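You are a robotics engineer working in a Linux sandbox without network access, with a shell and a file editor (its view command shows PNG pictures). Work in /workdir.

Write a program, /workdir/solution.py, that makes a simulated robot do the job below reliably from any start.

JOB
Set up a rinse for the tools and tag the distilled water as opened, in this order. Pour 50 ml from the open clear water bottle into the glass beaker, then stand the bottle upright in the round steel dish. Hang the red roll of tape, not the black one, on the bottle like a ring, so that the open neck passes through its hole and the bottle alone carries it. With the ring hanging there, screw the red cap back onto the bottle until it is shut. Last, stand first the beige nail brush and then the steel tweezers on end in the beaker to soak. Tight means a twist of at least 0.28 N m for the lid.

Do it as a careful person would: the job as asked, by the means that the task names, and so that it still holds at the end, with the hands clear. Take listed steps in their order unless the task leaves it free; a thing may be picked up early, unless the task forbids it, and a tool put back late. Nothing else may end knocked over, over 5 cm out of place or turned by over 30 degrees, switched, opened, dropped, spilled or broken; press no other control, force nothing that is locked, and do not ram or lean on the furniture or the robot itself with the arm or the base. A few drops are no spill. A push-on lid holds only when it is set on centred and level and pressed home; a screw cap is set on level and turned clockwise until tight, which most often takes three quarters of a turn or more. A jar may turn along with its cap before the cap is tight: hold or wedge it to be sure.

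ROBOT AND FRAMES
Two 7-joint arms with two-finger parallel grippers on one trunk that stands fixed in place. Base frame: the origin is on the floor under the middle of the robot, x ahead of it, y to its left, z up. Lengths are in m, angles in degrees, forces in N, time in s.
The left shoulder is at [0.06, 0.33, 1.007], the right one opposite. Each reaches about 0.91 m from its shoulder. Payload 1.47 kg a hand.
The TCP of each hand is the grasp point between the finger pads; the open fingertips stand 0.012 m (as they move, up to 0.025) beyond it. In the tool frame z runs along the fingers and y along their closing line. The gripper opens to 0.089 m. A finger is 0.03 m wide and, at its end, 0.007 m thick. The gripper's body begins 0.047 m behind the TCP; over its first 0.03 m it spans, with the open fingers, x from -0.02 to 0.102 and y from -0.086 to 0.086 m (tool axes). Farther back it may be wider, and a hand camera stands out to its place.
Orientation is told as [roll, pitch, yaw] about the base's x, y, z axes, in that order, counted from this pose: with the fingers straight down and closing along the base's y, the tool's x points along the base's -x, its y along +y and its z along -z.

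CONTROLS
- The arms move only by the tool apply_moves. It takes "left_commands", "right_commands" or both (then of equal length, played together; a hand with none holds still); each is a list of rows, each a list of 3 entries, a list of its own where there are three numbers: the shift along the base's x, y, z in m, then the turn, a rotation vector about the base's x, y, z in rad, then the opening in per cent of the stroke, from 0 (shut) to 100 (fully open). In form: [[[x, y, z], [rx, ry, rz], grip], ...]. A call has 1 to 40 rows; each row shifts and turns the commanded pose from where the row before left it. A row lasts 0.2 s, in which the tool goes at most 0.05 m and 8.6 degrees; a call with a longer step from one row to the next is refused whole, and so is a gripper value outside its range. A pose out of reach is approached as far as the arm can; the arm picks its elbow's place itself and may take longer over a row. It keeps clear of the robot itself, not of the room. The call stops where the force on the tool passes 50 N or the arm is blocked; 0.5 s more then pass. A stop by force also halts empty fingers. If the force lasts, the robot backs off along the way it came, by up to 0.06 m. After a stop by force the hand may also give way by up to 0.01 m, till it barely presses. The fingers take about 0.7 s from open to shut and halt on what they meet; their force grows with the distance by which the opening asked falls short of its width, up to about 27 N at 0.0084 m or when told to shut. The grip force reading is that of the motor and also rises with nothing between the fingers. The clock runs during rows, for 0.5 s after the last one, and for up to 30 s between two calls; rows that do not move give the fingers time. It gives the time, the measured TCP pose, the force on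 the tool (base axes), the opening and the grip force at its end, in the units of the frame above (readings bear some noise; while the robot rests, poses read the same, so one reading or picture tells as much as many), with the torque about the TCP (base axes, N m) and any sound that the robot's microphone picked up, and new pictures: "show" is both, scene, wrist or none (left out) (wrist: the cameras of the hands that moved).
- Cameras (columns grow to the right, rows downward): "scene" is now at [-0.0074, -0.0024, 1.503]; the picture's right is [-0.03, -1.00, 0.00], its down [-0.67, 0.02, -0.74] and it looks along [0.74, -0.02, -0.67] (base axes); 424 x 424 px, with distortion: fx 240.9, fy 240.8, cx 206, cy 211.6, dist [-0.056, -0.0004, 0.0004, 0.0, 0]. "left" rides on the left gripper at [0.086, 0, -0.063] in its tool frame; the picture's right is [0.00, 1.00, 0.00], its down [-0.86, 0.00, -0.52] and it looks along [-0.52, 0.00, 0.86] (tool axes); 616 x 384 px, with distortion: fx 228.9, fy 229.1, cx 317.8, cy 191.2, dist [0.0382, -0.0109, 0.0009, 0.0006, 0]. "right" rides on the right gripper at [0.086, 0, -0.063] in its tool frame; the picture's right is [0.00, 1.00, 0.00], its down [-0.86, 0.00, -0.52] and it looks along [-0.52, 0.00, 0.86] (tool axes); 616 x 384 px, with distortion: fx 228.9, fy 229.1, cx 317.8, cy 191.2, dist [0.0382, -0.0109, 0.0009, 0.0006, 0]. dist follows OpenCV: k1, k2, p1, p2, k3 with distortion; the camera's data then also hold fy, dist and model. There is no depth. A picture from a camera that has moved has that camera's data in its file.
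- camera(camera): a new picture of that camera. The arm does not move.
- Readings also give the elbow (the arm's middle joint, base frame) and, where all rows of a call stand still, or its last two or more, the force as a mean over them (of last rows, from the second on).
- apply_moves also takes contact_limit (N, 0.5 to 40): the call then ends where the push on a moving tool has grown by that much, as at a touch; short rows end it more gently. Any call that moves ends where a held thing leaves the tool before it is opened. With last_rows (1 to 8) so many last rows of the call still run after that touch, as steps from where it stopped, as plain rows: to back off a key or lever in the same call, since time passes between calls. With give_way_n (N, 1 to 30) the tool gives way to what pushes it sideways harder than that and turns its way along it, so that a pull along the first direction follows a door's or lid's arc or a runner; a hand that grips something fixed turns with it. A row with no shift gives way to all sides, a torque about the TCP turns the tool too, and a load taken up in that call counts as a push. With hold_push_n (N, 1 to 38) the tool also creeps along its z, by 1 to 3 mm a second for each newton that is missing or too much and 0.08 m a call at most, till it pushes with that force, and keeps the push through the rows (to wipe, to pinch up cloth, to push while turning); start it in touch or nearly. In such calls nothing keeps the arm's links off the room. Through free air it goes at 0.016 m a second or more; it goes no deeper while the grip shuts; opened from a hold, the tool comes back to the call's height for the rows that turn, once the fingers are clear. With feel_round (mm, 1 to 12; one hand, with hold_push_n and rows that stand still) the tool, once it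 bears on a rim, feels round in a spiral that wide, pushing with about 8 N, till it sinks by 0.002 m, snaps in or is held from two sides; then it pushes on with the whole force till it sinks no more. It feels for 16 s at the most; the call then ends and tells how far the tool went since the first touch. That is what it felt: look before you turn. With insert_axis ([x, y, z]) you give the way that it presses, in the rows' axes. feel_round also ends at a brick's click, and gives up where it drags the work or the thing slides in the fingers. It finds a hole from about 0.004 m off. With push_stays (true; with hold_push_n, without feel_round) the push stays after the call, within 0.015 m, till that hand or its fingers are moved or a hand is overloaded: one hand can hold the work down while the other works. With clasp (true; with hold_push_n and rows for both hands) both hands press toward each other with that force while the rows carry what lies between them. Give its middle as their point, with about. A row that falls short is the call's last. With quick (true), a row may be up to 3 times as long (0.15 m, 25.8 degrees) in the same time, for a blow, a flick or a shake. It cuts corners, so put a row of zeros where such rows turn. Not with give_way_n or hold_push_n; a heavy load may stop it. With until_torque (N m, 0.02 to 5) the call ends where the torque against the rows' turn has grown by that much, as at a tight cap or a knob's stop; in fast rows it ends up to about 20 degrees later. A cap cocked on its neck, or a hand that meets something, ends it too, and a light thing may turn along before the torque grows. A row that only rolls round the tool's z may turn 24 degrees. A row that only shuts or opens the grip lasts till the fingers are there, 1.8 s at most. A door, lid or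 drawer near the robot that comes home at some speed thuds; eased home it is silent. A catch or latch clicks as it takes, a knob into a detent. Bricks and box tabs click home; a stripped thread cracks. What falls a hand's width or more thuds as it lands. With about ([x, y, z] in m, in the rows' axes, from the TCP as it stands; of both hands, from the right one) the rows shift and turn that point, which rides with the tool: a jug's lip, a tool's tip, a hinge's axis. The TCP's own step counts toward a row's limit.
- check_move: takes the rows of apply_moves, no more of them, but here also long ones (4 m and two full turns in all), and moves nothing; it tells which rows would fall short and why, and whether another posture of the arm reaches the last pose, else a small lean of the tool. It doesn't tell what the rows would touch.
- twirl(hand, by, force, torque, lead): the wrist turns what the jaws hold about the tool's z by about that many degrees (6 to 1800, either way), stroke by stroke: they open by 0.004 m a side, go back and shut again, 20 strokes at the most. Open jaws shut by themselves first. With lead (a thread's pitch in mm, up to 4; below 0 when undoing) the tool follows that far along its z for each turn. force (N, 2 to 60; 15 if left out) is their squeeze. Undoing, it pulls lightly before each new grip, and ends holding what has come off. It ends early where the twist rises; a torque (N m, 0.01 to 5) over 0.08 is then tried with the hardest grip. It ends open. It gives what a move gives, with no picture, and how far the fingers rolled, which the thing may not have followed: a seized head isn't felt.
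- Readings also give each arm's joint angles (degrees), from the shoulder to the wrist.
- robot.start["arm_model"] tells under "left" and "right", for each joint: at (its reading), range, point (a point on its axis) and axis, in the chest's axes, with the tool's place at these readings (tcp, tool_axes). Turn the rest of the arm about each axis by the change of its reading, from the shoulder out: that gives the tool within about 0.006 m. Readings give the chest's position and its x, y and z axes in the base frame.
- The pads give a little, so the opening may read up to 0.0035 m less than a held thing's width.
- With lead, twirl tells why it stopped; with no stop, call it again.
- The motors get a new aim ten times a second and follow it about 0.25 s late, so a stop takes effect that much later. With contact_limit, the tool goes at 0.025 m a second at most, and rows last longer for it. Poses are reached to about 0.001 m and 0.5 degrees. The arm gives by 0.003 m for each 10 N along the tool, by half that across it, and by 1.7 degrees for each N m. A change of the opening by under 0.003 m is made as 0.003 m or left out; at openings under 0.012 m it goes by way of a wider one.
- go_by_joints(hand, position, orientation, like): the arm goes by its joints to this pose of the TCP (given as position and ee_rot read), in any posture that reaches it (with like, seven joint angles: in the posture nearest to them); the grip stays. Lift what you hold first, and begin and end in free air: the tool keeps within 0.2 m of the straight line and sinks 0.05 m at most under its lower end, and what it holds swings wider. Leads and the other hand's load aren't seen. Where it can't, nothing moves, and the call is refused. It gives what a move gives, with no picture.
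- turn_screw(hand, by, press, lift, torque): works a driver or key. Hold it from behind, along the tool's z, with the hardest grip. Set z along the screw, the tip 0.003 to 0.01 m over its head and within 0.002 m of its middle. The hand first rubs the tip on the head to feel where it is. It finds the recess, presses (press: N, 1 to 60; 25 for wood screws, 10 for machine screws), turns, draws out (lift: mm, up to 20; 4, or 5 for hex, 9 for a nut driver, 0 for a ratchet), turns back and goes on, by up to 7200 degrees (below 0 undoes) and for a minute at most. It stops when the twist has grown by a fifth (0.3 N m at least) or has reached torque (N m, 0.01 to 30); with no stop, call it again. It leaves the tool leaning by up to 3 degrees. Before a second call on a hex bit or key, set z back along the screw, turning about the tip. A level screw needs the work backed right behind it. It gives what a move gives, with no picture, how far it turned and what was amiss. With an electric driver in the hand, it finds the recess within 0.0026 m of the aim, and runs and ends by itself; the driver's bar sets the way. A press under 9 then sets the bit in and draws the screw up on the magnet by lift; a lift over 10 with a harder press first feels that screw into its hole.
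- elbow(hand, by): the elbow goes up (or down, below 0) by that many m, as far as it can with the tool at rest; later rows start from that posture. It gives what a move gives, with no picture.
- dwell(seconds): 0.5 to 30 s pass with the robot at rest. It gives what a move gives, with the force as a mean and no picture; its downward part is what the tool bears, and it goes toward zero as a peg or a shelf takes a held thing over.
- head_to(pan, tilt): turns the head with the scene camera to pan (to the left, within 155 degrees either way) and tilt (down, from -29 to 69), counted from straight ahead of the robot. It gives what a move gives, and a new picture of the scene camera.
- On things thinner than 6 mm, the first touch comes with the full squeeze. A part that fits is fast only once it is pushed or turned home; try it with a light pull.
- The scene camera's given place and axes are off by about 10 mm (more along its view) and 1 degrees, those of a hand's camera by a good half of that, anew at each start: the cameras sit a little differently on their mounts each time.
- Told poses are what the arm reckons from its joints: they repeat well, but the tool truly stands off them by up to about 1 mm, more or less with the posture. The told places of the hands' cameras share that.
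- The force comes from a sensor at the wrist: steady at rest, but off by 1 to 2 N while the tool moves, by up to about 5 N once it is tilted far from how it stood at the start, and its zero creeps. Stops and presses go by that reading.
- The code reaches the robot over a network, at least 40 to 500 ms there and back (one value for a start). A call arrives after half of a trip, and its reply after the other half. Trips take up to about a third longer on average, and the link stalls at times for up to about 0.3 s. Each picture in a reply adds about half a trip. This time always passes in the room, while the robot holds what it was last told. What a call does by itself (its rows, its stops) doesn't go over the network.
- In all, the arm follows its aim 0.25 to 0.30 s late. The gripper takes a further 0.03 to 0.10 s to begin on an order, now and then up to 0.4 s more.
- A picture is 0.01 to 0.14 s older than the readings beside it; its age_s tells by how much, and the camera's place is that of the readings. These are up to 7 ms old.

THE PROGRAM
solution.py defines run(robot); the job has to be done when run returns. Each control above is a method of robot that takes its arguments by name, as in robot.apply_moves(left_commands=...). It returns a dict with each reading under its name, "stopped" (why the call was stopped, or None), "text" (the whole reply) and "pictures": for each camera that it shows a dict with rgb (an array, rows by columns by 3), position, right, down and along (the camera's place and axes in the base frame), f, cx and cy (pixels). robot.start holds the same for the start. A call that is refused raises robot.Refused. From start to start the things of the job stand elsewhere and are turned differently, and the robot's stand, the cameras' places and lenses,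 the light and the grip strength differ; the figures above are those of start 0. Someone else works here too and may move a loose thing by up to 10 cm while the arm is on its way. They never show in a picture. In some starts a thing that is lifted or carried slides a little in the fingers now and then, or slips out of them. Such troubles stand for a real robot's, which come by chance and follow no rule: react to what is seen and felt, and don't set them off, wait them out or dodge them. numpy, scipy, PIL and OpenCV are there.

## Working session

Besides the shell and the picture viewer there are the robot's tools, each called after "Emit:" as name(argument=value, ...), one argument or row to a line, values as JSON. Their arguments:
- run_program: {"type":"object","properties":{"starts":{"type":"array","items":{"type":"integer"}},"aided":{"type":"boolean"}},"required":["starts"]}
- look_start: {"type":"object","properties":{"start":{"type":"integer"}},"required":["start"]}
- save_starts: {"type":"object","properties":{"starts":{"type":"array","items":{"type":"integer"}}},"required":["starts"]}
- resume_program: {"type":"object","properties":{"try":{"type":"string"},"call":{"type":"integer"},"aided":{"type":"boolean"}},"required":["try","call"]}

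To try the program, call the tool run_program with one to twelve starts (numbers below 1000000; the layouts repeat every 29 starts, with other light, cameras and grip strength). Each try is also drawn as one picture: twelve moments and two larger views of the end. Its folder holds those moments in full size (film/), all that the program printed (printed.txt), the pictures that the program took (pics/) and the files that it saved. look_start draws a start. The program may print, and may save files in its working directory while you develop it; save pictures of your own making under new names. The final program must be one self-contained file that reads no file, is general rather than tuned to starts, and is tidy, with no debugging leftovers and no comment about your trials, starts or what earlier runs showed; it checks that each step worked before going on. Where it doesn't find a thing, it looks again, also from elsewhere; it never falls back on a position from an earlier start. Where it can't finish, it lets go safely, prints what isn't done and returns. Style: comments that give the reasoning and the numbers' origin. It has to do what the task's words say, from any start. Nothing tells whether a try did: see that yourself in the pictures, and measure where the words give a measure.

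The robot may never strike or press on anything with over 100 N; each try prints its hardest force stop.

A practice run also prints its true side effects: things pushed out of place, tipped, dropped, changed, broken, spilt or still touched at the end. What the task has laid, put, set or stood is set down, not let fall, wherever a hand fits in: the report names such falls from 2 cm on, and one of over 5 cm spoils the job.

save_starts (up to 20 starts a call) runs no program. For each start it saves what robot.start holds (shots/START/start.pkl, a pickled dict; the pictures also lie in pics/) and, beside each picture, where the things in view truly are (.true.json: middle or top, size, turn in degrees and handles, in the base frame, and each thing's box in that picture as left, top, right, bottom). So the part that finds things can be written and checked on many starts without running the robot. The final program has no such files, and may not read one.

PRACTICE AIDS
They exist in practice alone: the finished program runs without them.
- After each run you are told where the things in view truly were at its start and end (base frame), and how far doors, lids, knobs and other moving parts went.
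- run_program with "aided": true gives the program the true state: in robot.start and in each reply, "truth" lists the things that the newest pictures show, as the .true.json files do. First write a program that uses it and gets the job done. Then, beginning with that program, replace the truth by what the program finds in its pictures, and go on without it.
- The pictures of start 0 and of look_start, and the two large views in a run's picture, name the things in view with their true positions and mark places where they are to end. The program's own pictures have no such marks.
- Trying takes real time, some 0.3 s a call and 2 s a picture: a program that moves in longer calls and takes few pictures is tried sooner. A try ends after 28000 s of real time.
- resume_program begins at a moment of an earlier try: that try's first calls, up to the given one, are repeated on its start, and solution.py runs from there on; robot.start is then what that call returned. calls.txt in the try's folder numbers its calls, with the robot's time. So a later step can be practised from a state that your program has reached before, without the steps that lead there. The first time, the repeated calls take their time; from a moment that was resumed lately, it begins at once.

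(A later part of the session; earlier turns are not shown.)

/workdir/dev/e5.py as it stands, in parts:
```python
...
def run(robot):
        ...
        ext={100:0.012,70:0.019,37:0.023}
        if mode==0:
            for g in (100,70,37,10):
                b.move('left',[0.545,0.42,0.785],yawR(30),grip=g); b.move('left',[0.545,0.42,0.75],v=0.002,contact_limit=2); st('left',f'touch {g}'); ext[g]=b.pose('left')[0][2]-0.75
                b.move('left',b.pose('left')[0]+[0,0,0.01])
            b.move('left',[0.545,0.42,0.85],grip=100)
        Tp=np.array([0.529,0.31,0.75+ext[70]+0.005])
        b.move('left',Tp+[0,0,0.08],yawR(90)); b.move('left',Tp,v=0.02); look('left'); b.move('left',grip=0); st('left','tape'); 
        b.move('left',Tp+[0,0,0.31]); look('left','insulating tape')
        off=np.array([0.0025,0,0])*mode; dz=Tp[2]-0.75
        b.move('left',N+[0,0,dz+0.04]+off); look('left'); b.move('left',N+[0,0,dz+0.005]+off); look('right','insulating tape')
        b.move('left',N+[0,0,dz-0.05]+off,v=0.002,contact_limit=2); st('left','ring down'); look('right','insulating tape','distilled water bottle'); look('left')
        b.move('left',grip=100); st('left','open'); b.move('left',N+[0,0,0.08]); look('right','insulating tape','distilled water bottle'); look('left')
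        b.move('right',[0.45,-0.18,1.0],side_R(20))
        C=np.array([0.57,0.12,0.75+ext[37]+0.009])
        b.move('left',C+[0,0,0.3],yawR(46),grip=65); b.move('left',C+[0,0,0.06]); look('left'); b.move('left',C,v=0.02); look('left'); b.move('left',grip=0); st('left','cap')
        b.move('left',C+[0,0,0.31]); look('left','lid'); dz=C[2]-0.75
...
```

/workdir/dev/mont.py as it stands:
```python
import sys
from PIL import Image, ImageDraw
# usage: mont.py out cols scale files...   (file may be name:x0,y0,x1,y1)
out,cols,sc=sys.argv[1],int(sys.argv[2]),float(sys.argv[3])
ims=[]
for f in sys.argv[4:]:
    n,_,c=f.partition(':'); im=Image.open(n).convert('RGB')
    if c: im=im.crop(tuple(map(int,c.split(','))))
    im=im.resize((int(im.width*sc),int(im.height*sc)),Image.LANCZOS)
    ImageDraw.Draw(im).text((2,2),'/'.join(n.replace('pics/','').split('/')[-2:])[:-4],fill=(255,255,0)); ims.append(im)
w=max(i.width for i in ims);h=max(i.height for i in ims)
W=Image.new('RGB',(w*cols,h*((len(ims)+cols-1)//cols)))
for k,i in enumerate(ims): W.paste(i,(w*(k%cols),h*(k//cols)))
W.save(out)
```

```bash
cd /workdir; for s in 0 29 58 87; do echo == $s; cut -c1-420 runs/007_start$s/log.txt | sed 's/distilled water //g; s/insulating //g' | grep -v "pic .* \[\]$"; ls runs/007_start$s/pics | grep png | sed 's/.png//' | tr '\n' ' '; done
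```

```text
== 0
down 17.7 [0.6652, 0.2204, 0.9045] [0.2, 0.4, 0.1] [0.04, -0.03, 0.08] 0.0704 26.3 [  78.   67.  -52.   78. -169.   38. -142.] stopped in row 5 (right hand): the force on the tool changed by as much as was asked; the commanded pose now lies on the row's line, as far along as the tool got ["stopped in row 5 (right hand): the force on the tool changed by as much as was asked; the commanded pose now lies on the row's li
  pic right [('bottle', [0.666, 0.22, 0.885], 123.0, 0, [0.764, 1.007])]
touch 100 28.6 [0.5457, 0.4209, 0.762] [0.0, 0.0, 0.0] [-0.01, 0.0, 0.0] 0.089 0.1 [   8.   25.  -18.  123.   14.   34. -170.] stopped in row 14 (left hand): the force on the tool changed by as much as was asked; the commanded pose now lies on the row's line, as far along as the tool got ["stopped in row 14 (left hand): the force on the tool changed by as much as was asked; the commanded pose now lies on the row's li
touch 70 33.4 [0.5454, 0.4198, 0.7705] [0.2, -0.1, 0.5] [0.0, 0.03, 0.01] 0.0621 0.1 [   8.   24.  -18.  123.   13.   35. -170.] stopped in row 10 (left hand): the force on the tool changed by as much as was asked; the commanded pose now lies on the row's line, as far along as the tool got ["stopped in row 10 (left hand): the force on the tool changed by as much as was asked; the commanded pose now lies on the row's 
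touch 37 37.2 [0.5455, 0.4192, 0.7744] [0.1, 0.1, 0.3] [0.0, 0.01, 0.01] 0.0326 0.1 [   8.   23.  -18.  123.   12.   36. -169.] stopped in row 7 (left hand): the force on the tool changed by as much as was asked; the commanded pose now lies on the row's line, as far along as the tool got ["stopped in row 7 (left hand): the force on the tool changed by as much as was asked; the commanded pose now lies on the row's lin
touch 10 41.2 [0.545, 0.4198, 0.775] [0.3, 0.1, 0.3] [-0.02, 0.04, 0.01] 0.008 0.2 [   8.   23.  -18.  123.   12.   35. -168.] stopped in row 7 (left hand): the force on the tool changed by as much as was asked; the commanded pose now lies on the row's line, as far along as the tool got ["stopped in row 7 (left hand): the force on the tool changed by as much as was asked; the commanded pose now lies on the row's line
tape 49.7 [0.529, 0.3097, 0.7755] [0.4, 0.1, 0.1] [-0.03, 0.05, 0.01] 0.0611 26.5 [ 23.  20. -20. 129.  11.  33. -96.] None []
  pic left [('tape', [0.529, 0.31, 1.069], -80.0, 0, [1.06, 1.079]), ('tape', [0.625, 0.46, 0.759], -90.0, 0, [0.75, 0.769])]
  pic right [('tape', [0.666, 0.22, 1.022], -80.0, 0, [1.012, 1.032])]
ring down 61.1 [0.666, 0.2198, 0.9908] [-0.1, -0.4, 0.6] [0.02, 0.06, 0.0] 0.0611 27.5 [ 24.  30. -19.  74.   9.  78. -85.] stopped in row 26 (left hand): the force on the tool changed by as much as was asked; the commanded pose now lies on the row's line, as far along as the tool got ["stopped in row 26 (left hand): the force on the tool changed by as much as was asked; the commanded pose now lies on the row's line,
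  pic right [('bottle', [0.666, 0.22, 0.886], 123.0, 0, [0.764, 1.007]), ('tape', [0.666, 0.22, 0.975], -80.0, 0, [0.966, 0.985])]
open 62.6 [0.6661, 0.2199, 0.9908] [0.3, -0.1, 0.1] [0.02, 0.04, 0.01] 0.089 0.1 [ 24.  30. -19.  74.   9.  78. -85.] None []
  pic right [('bottle', [0.666, 0.22, 0.885], 123.0, 0, [0.764, 1.007]), ('tape', [0.666, 0.22, 0.975], -80.0, 0, [0.966, 0.985])]
cap 74.5 [0.5702, 0.1211, 0.7827] [0.0, -0.1, 0.1] [0.02, 0.0, 0.02] 0.0346 27.2 [  30.   30.   -8.  109.    6.   42. -115.] None []
  pic left [('lid', [0.569, 0.119, 1.072], -90.0, 0, [1.061, 1.083])]
  pic right [('lid', [0.668, 0.22, 1.06], -16.0, 0, [1.048, 1.071])]
hold 87.3 [0.6657, 0.2202, 0.8747] [0.2, -0.1, 1.2] [-0.05, 0.02, 0.14] 0.0704 26.7 [  80.   75.  -58.   77. -165.   38. -136.] None []
  pic left [('bottle', [0.668, 0.22, 0.886], 123.0, 0, [0.764, 1.007])]
cap down 94.8 [0.6662, 0.2203, 1.0242] [1.1, 0.2, 0.9] [-0.06, 0.17, 0.0] 0.0346 26.3 [ 24.  31. -21.  67.  11.  84. -56.] stopped in row 24 (left hand): the force on the tool changed by as much as was asked; the commanded pose now lies on the row's line, as far along as the tool got ["stopped in row 24 (left hand): the force on the tool changed by as much as was asked; the commanded pose now lies on the row's line, 
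  pic left [('bottle', [0.667, 0.22, 0.886], 123.0, 0, [0.764, 1.007]), ('tape', [0.667, 0.22, 0.975], -87.0, 1, [0.964, 0.985]), ('lid', [0.667, 0.22, 1.003], -16.0, 0, [0.991, 1.014])]
twirl 122.6 [0.6666, 0.219, 1.021] [0.1, 0.0, 0.6] [0.0, 0.01, 0.01] 0.0515 0.1 [ 14.  30.  -5.  67.   2.  83. -80.] the twist at the wrist rose to the torque asked for ['fingers rolled: 240.0', 'strokes: 4', 'stopped: the twist at the wrist rose to the torque asked for']
  pic left [('bottle', [0.667, 0.22, 0.886], 122.0, 0, [0.764, 1.007]), ('tape', [0.667, 0.219, 0.975], -88.0, 2, [0.964, 0.985]), ('lid', [0.667, 0.219, 1.0], 76.0, 0, [0.989, 1.011])]
twirl 135.5 [0.6665, 0.2183, 1.0214] [0.0, 0.2, 0.4] [-0.04, 0.01, 0.01] 0.0515 0.2 [ 13.  30.  -4.  67.   1.  83. -84.] the twist at the wrist rose to the torque asked for ['fingers rolled: 1.0', 'strokes: 2', 'stopped: the twist at the wrist rose to the torque asked for']
  pic left [('bottle', [0.667, 0.22, 0.886], 121.0, 0, [0.764, 1.008]), ('tape', [0.666, 0.219, 0.975], -89.0, 2, [0.964, 0.985]), ('lid', [0.667, 0.219, 1.0], 73.0, 0, [0.988, 1.011])]
  pic right [('bottle', [0.668, 0.22, 0.885], 121.0, 0, [0.764, 1.007]), ('tape', [0.668, 0.22, 0.975], -89.0, 1, [0.964, 0.985]), ('lid', [0.668, 0.22, 0.999], 72.0, 0, [0.988, 1.01]), ('tape', [0.625, 0.46, 0.759], -90.0, 0, [0.75, 0.769])]
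000_left 000_right 000_scene 016_right 017_right 037_left 041_left 043_left 046_right 049_right 050_left 053_right 054_left 059_left 062_left 065_left 068_left 070_right 075_left 077_right 080_left 081_right 084_left 087_left 094_right == 29
down 17.4 [0.6653, 0.2199, 0.9051] [0.3, 0.2, 0.1] [-0.06, 0.04, 0.01] 0.0709 27.0 [  78.   67.  -52.   78. -169.   38. -142.] stopped in row 5 (right hand): the force on the tool changed by as much as was asked; the commanded pose now lies on the row's line, as far along as the tool got ["stopped in row 5 (right hand): the force on the tool changed by as much as was asked; the commanded pose now lies on the row's li
  pic right [('bottle', [0.666, 0.221, 0.885], 124.0, 0, [0.764, 1.007])]
tape 27.2 [0.5283, 0.3104, 0.7739] [-0.2, 0.2, 0.3] [-0.03, -0.03, 0.0] 0.0612 28.0 [ 17.  19. -15. 129.   9.  33. -94.] None []
  pic left [('tape', [0.529, 0.309, 1.07], -80.0, 0, [1.06, 1.08]), ('tape', [0.625, 0.46, 0.759], -90.0, 0, [0.75, 0.769])]
  pic right [('tape', [0.668, 0.221, 1.023], -80.0, 0, [1.014, 1.033])]
ring down 38.6 [0.6683, 0.2212, 0.9935] [-0.4, 0.3, -0.2] [-0.05, 0.0, 0.0] 0.0612 28.4 [ 20.  30. -15.  72.   7.  78. -84.] stopped in row 24 (left hand): the force on the tool changed by as much as was asked; the commanded pose now lies on the row's line, as far along as the tool got ["stopped in row 24 (left hand): the force on the tool changed by as much as was asked; the commanded pose now lies on the row's line
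  pic right [('bottle', [0.667, 0.221, 0.886], 124.0, 0, [0.764, 1.007]), ('tape', [0.669, 0.221, 0.979], -80.0, 0, [0.97, 0.989])]
open 40.8 [0.6684, 0.221, 0.9925] [-0.1, 0.4, 0.1] [-0.06, -0.02, 0.0] 0.0889 0.1 [ 20.  30. -15.  72.   7.  78. -84.] None []
  pic right [('bottle', [0.666, 0.221, 0.885], 124.0, 0, [0.764, 1.007]), ('tape', [0.668, 0.221, 0.975], -86.0, 5, [0.962, 0.987])]
cap 52.3 [0.5689, 0.1201, 0.7823] [-0.2, 0.3, 0.0] [-0.05, -0.03, 0.0] 0.0346 28.3 [  26.   30.   -4.  109.    3.   41. -114.] None []
  pic left [('lid', [0.57, 0.12, 1.071], -90.0, 0, [1.06, 1.082])]
  pic right [('lid', [0.669, 0.221, 1.059], -16.0, 0, [1.048, 1.07])]
hold 64.5 [0.6662, 0.2209, 0.8748] [-0.6, -0.4, 2.9] [-0.06, 0.01, 0.0] 0.0706 27.6 [  79.   74.  -55.   77. -165.   39. -139.] None []
  pic left [('bottle', [0.668, 0.221, 0.886], 123.0, 0, [0.764, 1.007])]
cap down 69.0 [0.669, 0.2211, 1.0394] [0.0, 0.4, 0.7] [-0.06, 0.01, 0.0] 0.0346 27.7 [ 21.  32. -17.  63.   9.  87. -55.] stopped in row 9 (left hand): the force on the tool changed by as much as was asked; the commanded pose now lies on the row's line, as far along as the tool got ["stopped in row 9 (left hand): the force on the tool changed by as much as was asked; the commanded pose now lies on the row's line, as 
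  pic left [('bottle', [0.668, 0.221, 0.885], 123.0, 0, [0.764, 1.007]), ('tape', [0.668, 0.221, 0.975], -87.0, 1, [0.965, 0.984]), ('lid', [0.669, 0.221, 1.018], -16.0, 0, [1.007, 1.029])]
twirl 113.3 [0.6683, 0.221, 1.0325] [0.1, 0.1, 0.2] [-0.03, 0.01, -0.01] 0.0511 0.1 [ 16.  30.  -9.  66.   5.  84. -14.] the twist at the wrist rose to the torque asked for ['fingers rolled: 369.0', 'strokes: 5', 'stopped: the twist at the wrist rose to the torque asked for']
  pic left [('bottle', [0.668, 0.22, 0.886], 118.0, 1, [0.764, 1.008]), ('tape', [0.668, 0.221, 0.975], -92.0, 1, [0.965, 0.985]), ('lid', [0.668, 0.221, 1.0], -33.0, 1, [0.989, 1.011])]
twirl 126.0 [0.6682, 0.2205, 1.0326] [-0.1, 0.4, 0.2] [-0.07, -0.02, -0.01] 0.0511 0.1 [ 15.  30.  -8.  66.   4.  84. -18.] the twist at the wrist rose to the torque asked for ['fingers rolled: 1.0', 'strokes: 2', 'stopped: the twist at the wrist rose to the torque asked for']
  pic left [('bottle', [0.667, 0.221, 0.886], 118.0, 1, [0.764, 1.008]), ('tape', [0.668, 0.221, 0.975], -92.0, 1, [0.965, 0.985]), ('lid', [0.668, 0.222, 1.0], -39.0, 1, [0.988, 1.011])]
  pic right [('bottle', [0.667, 0.219, 0.885], 118.0, 0, [0.764, 1.007]), ('tape', [0.667, 0.22, 0.975], -92.0, 0, [0.965, 0.984]), ('lid', [0.667, 0.219, 0.999], -39.0, 0, [0.988, 1.01]), ('tape', [0.625, 0.46, 0.759], -90.0, 0, [0.75, 0.769])]
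000_left 000_right 000_scene 016_right 017_right 021_left 025_left 027_left 029_right 032_right 033_left 036_right 037_left 042_left 045_left 048_left 051_left 053_right 058_left 060_right 063_left 064_right 067_left 070_left 076_right == 58
go [ 15. -21. -27. 138.  32.  35. -67.] [ 15. -21. -27. 138.  32.  36. -67.] 2.6
brush 11.1 [0.5333, -0.3762, 0.7803] [0.4, -0.8, 1.0] [0.04, 0.12, 0.1] 0.036 20.7 [  31.   20.  -43.  139.  104.   38. -133.] None []
  pic right [('nail brush', [0.573, -0.352, 0.767], -149.0, 0, [0.75, 0.784])]
  pic right [('nail brush', [0.572, -0.353, 1.018], -149.0, 0, [1.0, 1.035])]
go [ 75.  10. -49. 107. -46.  70. -75.] [ 72.  10. -45. 107. -46.  71. -74.] 3.2
  pic right [('lab beaker', [0.59, -0.234, 0.797], 161.0, 0, [0.75, 0.845]), ('nail brush', [0.592, -0.24, 0.912], 124.0, 95, [0.863, 0.96])]
go [117. -60. -78. 116. -17.  39. -50.] [117. -60. -78. 116. -16.  39. -51.] 3.0
in 25.7 [0.5836, -0.2248, 0.8738] [0.2, -0.8, -1.0] [0.04, 0.07, 0.05] 0.036 20.8 [ 66.  26. -42. 117. -45.  49. -61.] None []
in 28.4 [0.5836, -0.2246, 0.8588] [0.6, -1.2, -0.4] [0.01, 0.07, 0.05] 0.036 20.7 [ 66.  28. -42. 118. -45.  48. -60.] stopped in row 10 (right hand): the force on the tool changed by as much as was asked; the commanded pose now lies on the row's line, as far along as the tool got ["stopped in row 10 (right hand): the force on the tool changed by as much as was asked; the commanded pose now lies on the row's line, as
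[ 0.5835 -0.2252  0.8485]
  pic right [('lab beaker', [0.59, -0.234, 0.797], 160.0, 0, [0.75, 0.845]), ('nail brush', [0.592, -0.239, 0.812], 124.0, 95, [0.763, 0.861])]
open 30.1 [0.5836, -0.2248, 0.8592] [0.6, -2.1, 0.7] [0.0, 0.04, 0.04] 0.0419 0.0 [ 66.  28. -42. 118. -45.  48. -60.] None []
  pic right [('lab beaker', [0.59, -0.234, 0.798], 160.0, 0, [0.75, 0.845]), ('nail brush', [0.594, -0.241, 0.802], 94.0, 90, [0.754, 0.849])]
  pic right [('lab beaker', [0.59, -0.234, 0.797], 160.0, 0, [0.75, 0.845]), ('nail brush', [0.594, -0.241, 0.801], -55.0, 90, [0.754, 0.849])]
go [ -1.  46. -30.  44.  21.  94. -18.] [ -1.  46. -29.  44.  20.  94. -18.] 2.9
tw 43.3 [0.6956, -0.4835, 0.7772] [-0.1, 0.0, 0.1] [0.0, 0.0, 0.0] 0.0048 19.6 [  4.  52. -26.  77.  25.  57. -24.] None []
  pic right [('tweezers', [0.646, -0.481, 0.754], 177.0, 0, [0.75, 0.759])]
  pic right [('tweezers', [0.646, -0.481, 1.005], 177.0, 0, [1.0, 1.01])]
  pic right [('nail brush', [0.594, -0.241, 0.801], -55.0, 90, [0.754, 0.849]), ('tweezers', [0.567, -0.237, 0.921], 33.0, 91, [0.861, 0.981])]
in 58.2 [0.5438, -0.2417, 0.8665] [0.4, -1.8, 2.1] [-0.07, 0.11, 0.33] 0.0045 19.4 [ 70.  84. -54. 147.  28. -92.  66.] stopped in row 23 (right hand): the force on the tool changed by as much as was asked; the commanded pose now lies on the row's line, as far along as the tool got ["stopped in row 23 (right hand): the force on the tool changed by as much as was asked; the commanded pose now lies on the row's line, a
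[ 0.5438 -0.2419  0.864 ]
  pic right [('lab beaker', [0.59, -0.234, 0.797], 160.0, 0, [0.75, 0.845]), ('nail brush', [0.594, -0.241, 0.802], 0.0, 90, [0.754, 0.849]), ('tweezers', [0.567, -0.237, 0.814], 68.0, 90, [0.754, 0.874])]
  pic right [('lab beaker', [0.59, -0.234, 0.797], 160.0, 0, [0.75, 0.845]), ('nail brush', [0.594, -0.241, 0.801], -58.0, 90, [0.754, 0.849]), ('tweezers', [0.563, -0.237, 0.814], 9.0, 94, [0.754, 0.874])]
000_left 000_right 000_scene 005_right 007_right 010_right 012_right 016_right 018_left 022_right 023_left 025_right 029_right 033_right 035_right 038_right 041_right 045_right 046_left 049_right 050_left 054_right == 87
[(26.8, np.float64(2.38)), (27.7, np.float64(2.33)), (28.6, np.float64(2.31)), (29.5, np.float64(2.37)), (30.4, np.float64(2.33)), (31.2, np.float64(2.47))]
91
[(33.6, np.float64(2.36)), (34.5, np.float64(2.36)), (35.4, np.float64(2.36)), (36.2, np.float64(2.33))]
92
[(38.2, np.float64(2.43)), (39.1, np.float64(2.39)), (39.9, np.float64(2.39)), (40.8, np.float64(2.38))]
93
[(42.6, np.float64(2.17)), (43.5, np.float64(2.11)), (44.4, np.float64(2.05)), (45.2, np.float64(2.1))]
94
[(47.0, np.float64(1.96)), (47.9, np.float64(1.96)), (48.8, np.float64(1.9)), (49.6, np.float64(1.9))]
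[(51.9, np.float64(1.8)), (52.7, np.float64(1.76)), (53.6, np.float64(1.87)), (54.5, np.float64(1.8)), (55.4, np.float64(1.79)), (56.2, np.float64(1.8))]
go [ 67. -44. -55. 135.  30.  47. -83.] [ 67. -44. -55. 135.  31.  47. -84.] 2.0
R 72.3 [0.6003, -0.1002, 1.08] [0.3, -0.5, -0.3] [-0.03, -0.03, 0.09] 0.0888 0.1 [ 116.   53.  -98.  124. -148.   15. -158.] None []
R 77.3 [0.5997, -0.1001, 1.0799] [0.1, -0.8, 0.1] [-0.03, 0.02, 0.12] 0.0329 0.0 [ 128.   20. -100.  130. -134.   36. -108.] None []
000_left 000_right 000_scene 005_right 007_right 012_right 018_right 021_right 023_right 024_scene 055_right 064_right 077_left 079_left 082_left 084_left 
```

```bash
cd /workdir
P=runs/007_start87/pics; python3 dev/mont.py v/a.png 3 1 $P/{007_right,012_right,018_right,021_right,023_right,055_right,077_left,082_left,084_left}.png
```

```text
(no output)
```

View /workdir/v/a.png

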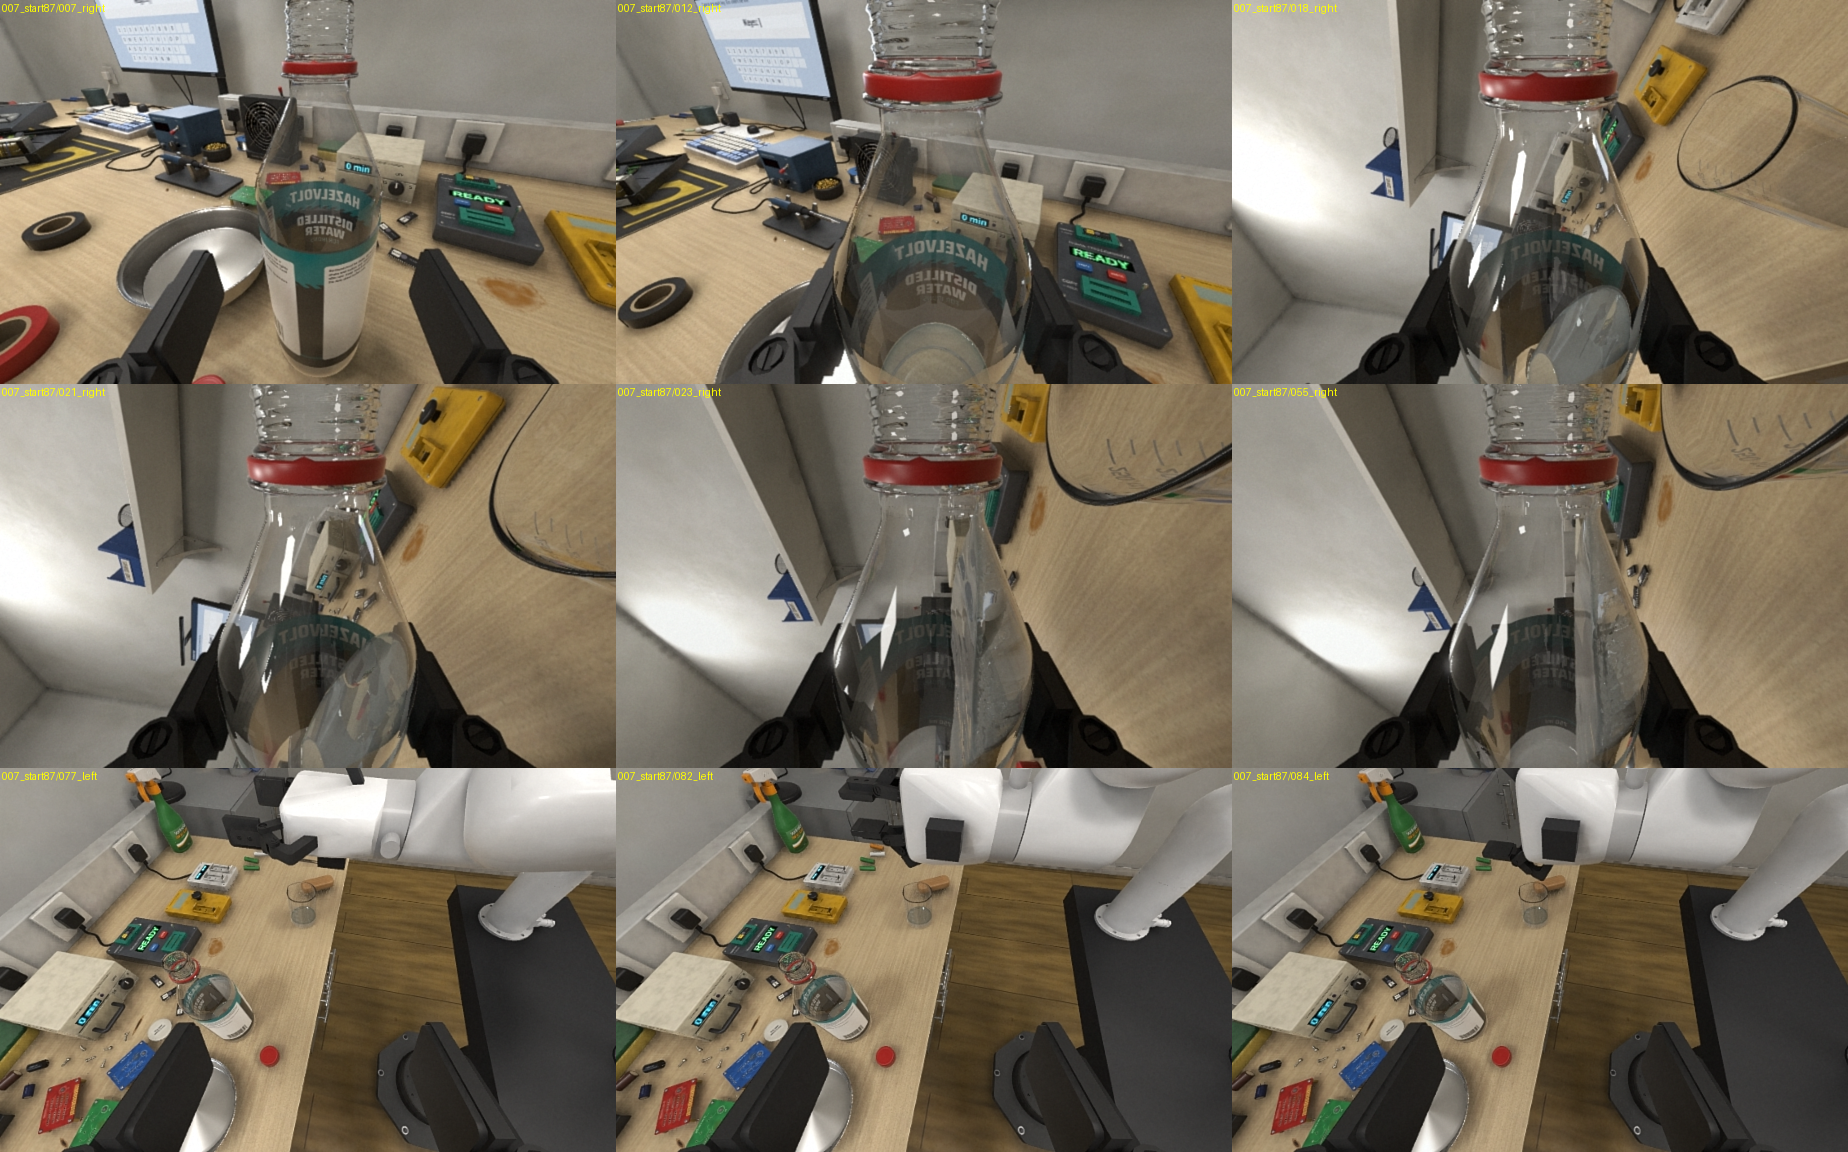

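```bash
cd /workdir; ls; ls dev runs; cat dev/xlib.py
```

```text
dev
pics
runs
shots
solution.py
start0
tab.py
v
dev:
cal.py
calout.pkl
e1.py
e2.py
e3.py
e4.py
e5.py
mont.py
rect.py
t1.py
t2.py
t3.py
t4.py
t5.py
t6.py
t7.py
xlib.py

runs:
003_start0
004_start0
005_start0
005_start16
005_start27
006_start29
006_start30
006_start31
006_start32
006_start33
006_start34
006_start35
006_start36
006_start37
006_start38
006_start39
006_start40
007_start0
007_start29
007_start58
007_start87
import numpy as np, cv2, pickle, math, time
from scipy.spatial.transform import Rotation as Rot
R0=np.diag([-1.,1.,-1.])
def unit(v):
    v=np.asarray(v,float); return v/np.linalg.norm(v)
def rpy2R(r): return Rot.from_euler('xyz',r,degrees=True).as_matrix()@R0
def R2rpy(R):
    import warnings
    with warnings.catch_warnings():
        warnings.simplefilter('ignore')
        return Rot.from_matrix(R@R0).as_euler('xyz',degrees=True)
def rv(v): return Rot.from_rotvec(v).as_matrix()
def logR(R): return Rot.from_matrix(R).as_rotvec()
def frame(z,x):
    z=unit(z); x=np.asarray(x,float); x=unit(x-z*(x@z)); return np.column_stack([x,np.cross(z,x),z])
def side_R(az,pitch=0):
    a=np.radians(az); p=np.radians(pitch)
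    return frame([np.cos(a)*np.cos(p),np.sin(a)*np.cos(p),-np.sin(p)],[0,0,1])
def axrot(a,t):
    x,y,z=a; c=math.cos(t); s=math.sin(t); C=1-c
    return np.array([[c+x*x*C,x*y*C-z*s,x*z*C+y*s],[y*x*C+z*s,c+y*y*C,y*z*C-x*s],[z*x*C-y*s,z*y*C+x*s,c+z*z*C]])
class Kin:
    def __init__(s,start,hand):
        m=start['arm_model'][hand]
        C=np.array(start['chest axes']).T; c=np.array(start['chest position'])
        s.at=np.radians(m['at']); s.rng=np.radians(m['range'])
        s.pt=np.array(m['point'])@C.T+c; s.ax=np.array([unit(C@a) for a in np.array(m['axis'])])
        s.tcp=C@m['tcp']+c; s.R=Rot.from_matrix(C@np.array(m['tool_axes']).T).as_matrix()
    def fk(s,q):
        R=np.eye(3); t=np.zeros(3); P=[];A=[]
        for i in range(7):
            P.append(R@s.pt[i]+t); A.append(R@s.ax[i])
            r=axrot(s.ax[i],q[i]-s.at[i]); t=R@(s.pt[i]-r@s.pt[i])+t; R=R@r
        return R@s.tcp+t,R@s.R,np.array(P),np.array(A)
    def ik(s,p,R,q0,n=60,margin=0.05):
        q=np.array(q0,float)
        for _ in range(n):
            pp,RR,P,A=s.fk(q)
            e=np.r_[p-pp,0.3*logR(R@RR.T)]
            if np.linalg.norm(e)<2e-4: return q
            J=np.vstack([np.cross(A,pp-P).T,0.3*A.T])
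            dq=J.T@np.linalg.solve(J@J.T+1e-4*np.eye(6),e)
            dq*=min(1,0.4/np.abs(dq).max())
            q=np.clip(q+dq,s.rng[:,0]+margin,s.rng[:,1]-margin)
        return None
class Bot:
    def __init__(s,robot):
        s.r=robot; s.last=robot.start; s.grip={'left':100,'right':100}
        for h in s.grip: s.grip[h]=min(100,round(s.last[h+'_gripper_width']/0.089*100))
        s.kin={h:Kin(robot.start,h) for h in s.grip} if 'arm_model' in robot.start else None
    def pose(s,h): return np.array(s.last[h+'_position']),rpy2R(s.last[h+'_ee_rot'])
    def q(s,h): return np.radians(s.last[h+'_joint angles'])
    def rows(s,h,rows,**kw):
        for i in range(0,len(rows),40):
            s.last=s.r.apply_moves(**{h+'_commands':rows[i:i+40]},**kw)
            if s.last['stopped']: print('STOP',s.last['stopped']); break
        return s.last
    def move(s,h,p=None,R=None,grip=None,v=0.04,w=8,**kw):
        p0,Rc=s.pose(h)
        if grip is not None: s.grip[h]=grip
        d=np.zeros(3) if p is None else np.asarray(p)-p0
        r=np.zeros(3) if R is None else logR(R@Rc.T)
        n=max(1,int(np.ceil(max(np.linalg.norm(d)/v,np.degrees(np.linalg.norm(r))/w))))
        return s.rows(h,[[(d/n).tolist(),(r/n).tolist(),s.grip[h]]]*n,**kw)
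    def joints(s,h,p,R,like=None):
        kw={} if like is None else dict(like=[float(x) for x in like])
        s.last=s.r.go_by_joints(hand=h,position=[float(x) for x in p],orientation=[float(x) for x in R2rpy(R)],**kw); return s.last
    def cam(s,c):
        return s.r.camera(camera=c)
def truth(rep):
    t=rep['truth']
    if isinstance(t,dict): t=t['things']
    return {x['name']:x for x in t}
def project(pic,P):
    P=np.atleast_2d(P)-pic['position']
    x=P@pic['right']/(P@pic['along']); y=P@pic['down']/(P@pic['along'])
    k1,k2,p1,p2,k3=pic['dist']; r2=x*x+y*y; g=1+k1*r2+k2*r2*r2+k3*r2**3
    return np.c_[pic['f']*(x*g+2*p1*x*y+p2*(r2+2*x*x))+pic['cx'],pic['fy']*(y*g+p1*(r2+2*y*y)+2*p2*x*y)+pic['cy']]
def rays(pic,uv):
    K=np.array([[pic['f'],0,pic['cx']],[0,pic['fy'],pic['cy']],[0,0,1]])
    n=cv2.undistortPointsIter(np.asarray(uv,float).reshape(-1,1,2),K,np.array(pic['dist'],float),None,None,(3,30,1e-6)).reshape(-1,2)
    return n[:,:1]*pic['right']+n[:,1:]*pic['down']+pic['along']
def onplane(pic,uv,z):
    d=rays(pic,uv); return pic['position']+d*((z-pic['position'][2])/d[:,2:])
def loadpic(path):
    import json
    p=json.load(open(path[:-4]+'.json'))
    for k in ('position','right','down','along','dist'): p[k]=np.array(p[k],float)
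    p['rgb']=cv2.imread(path)[:,:,::-1].copy(); return p
```

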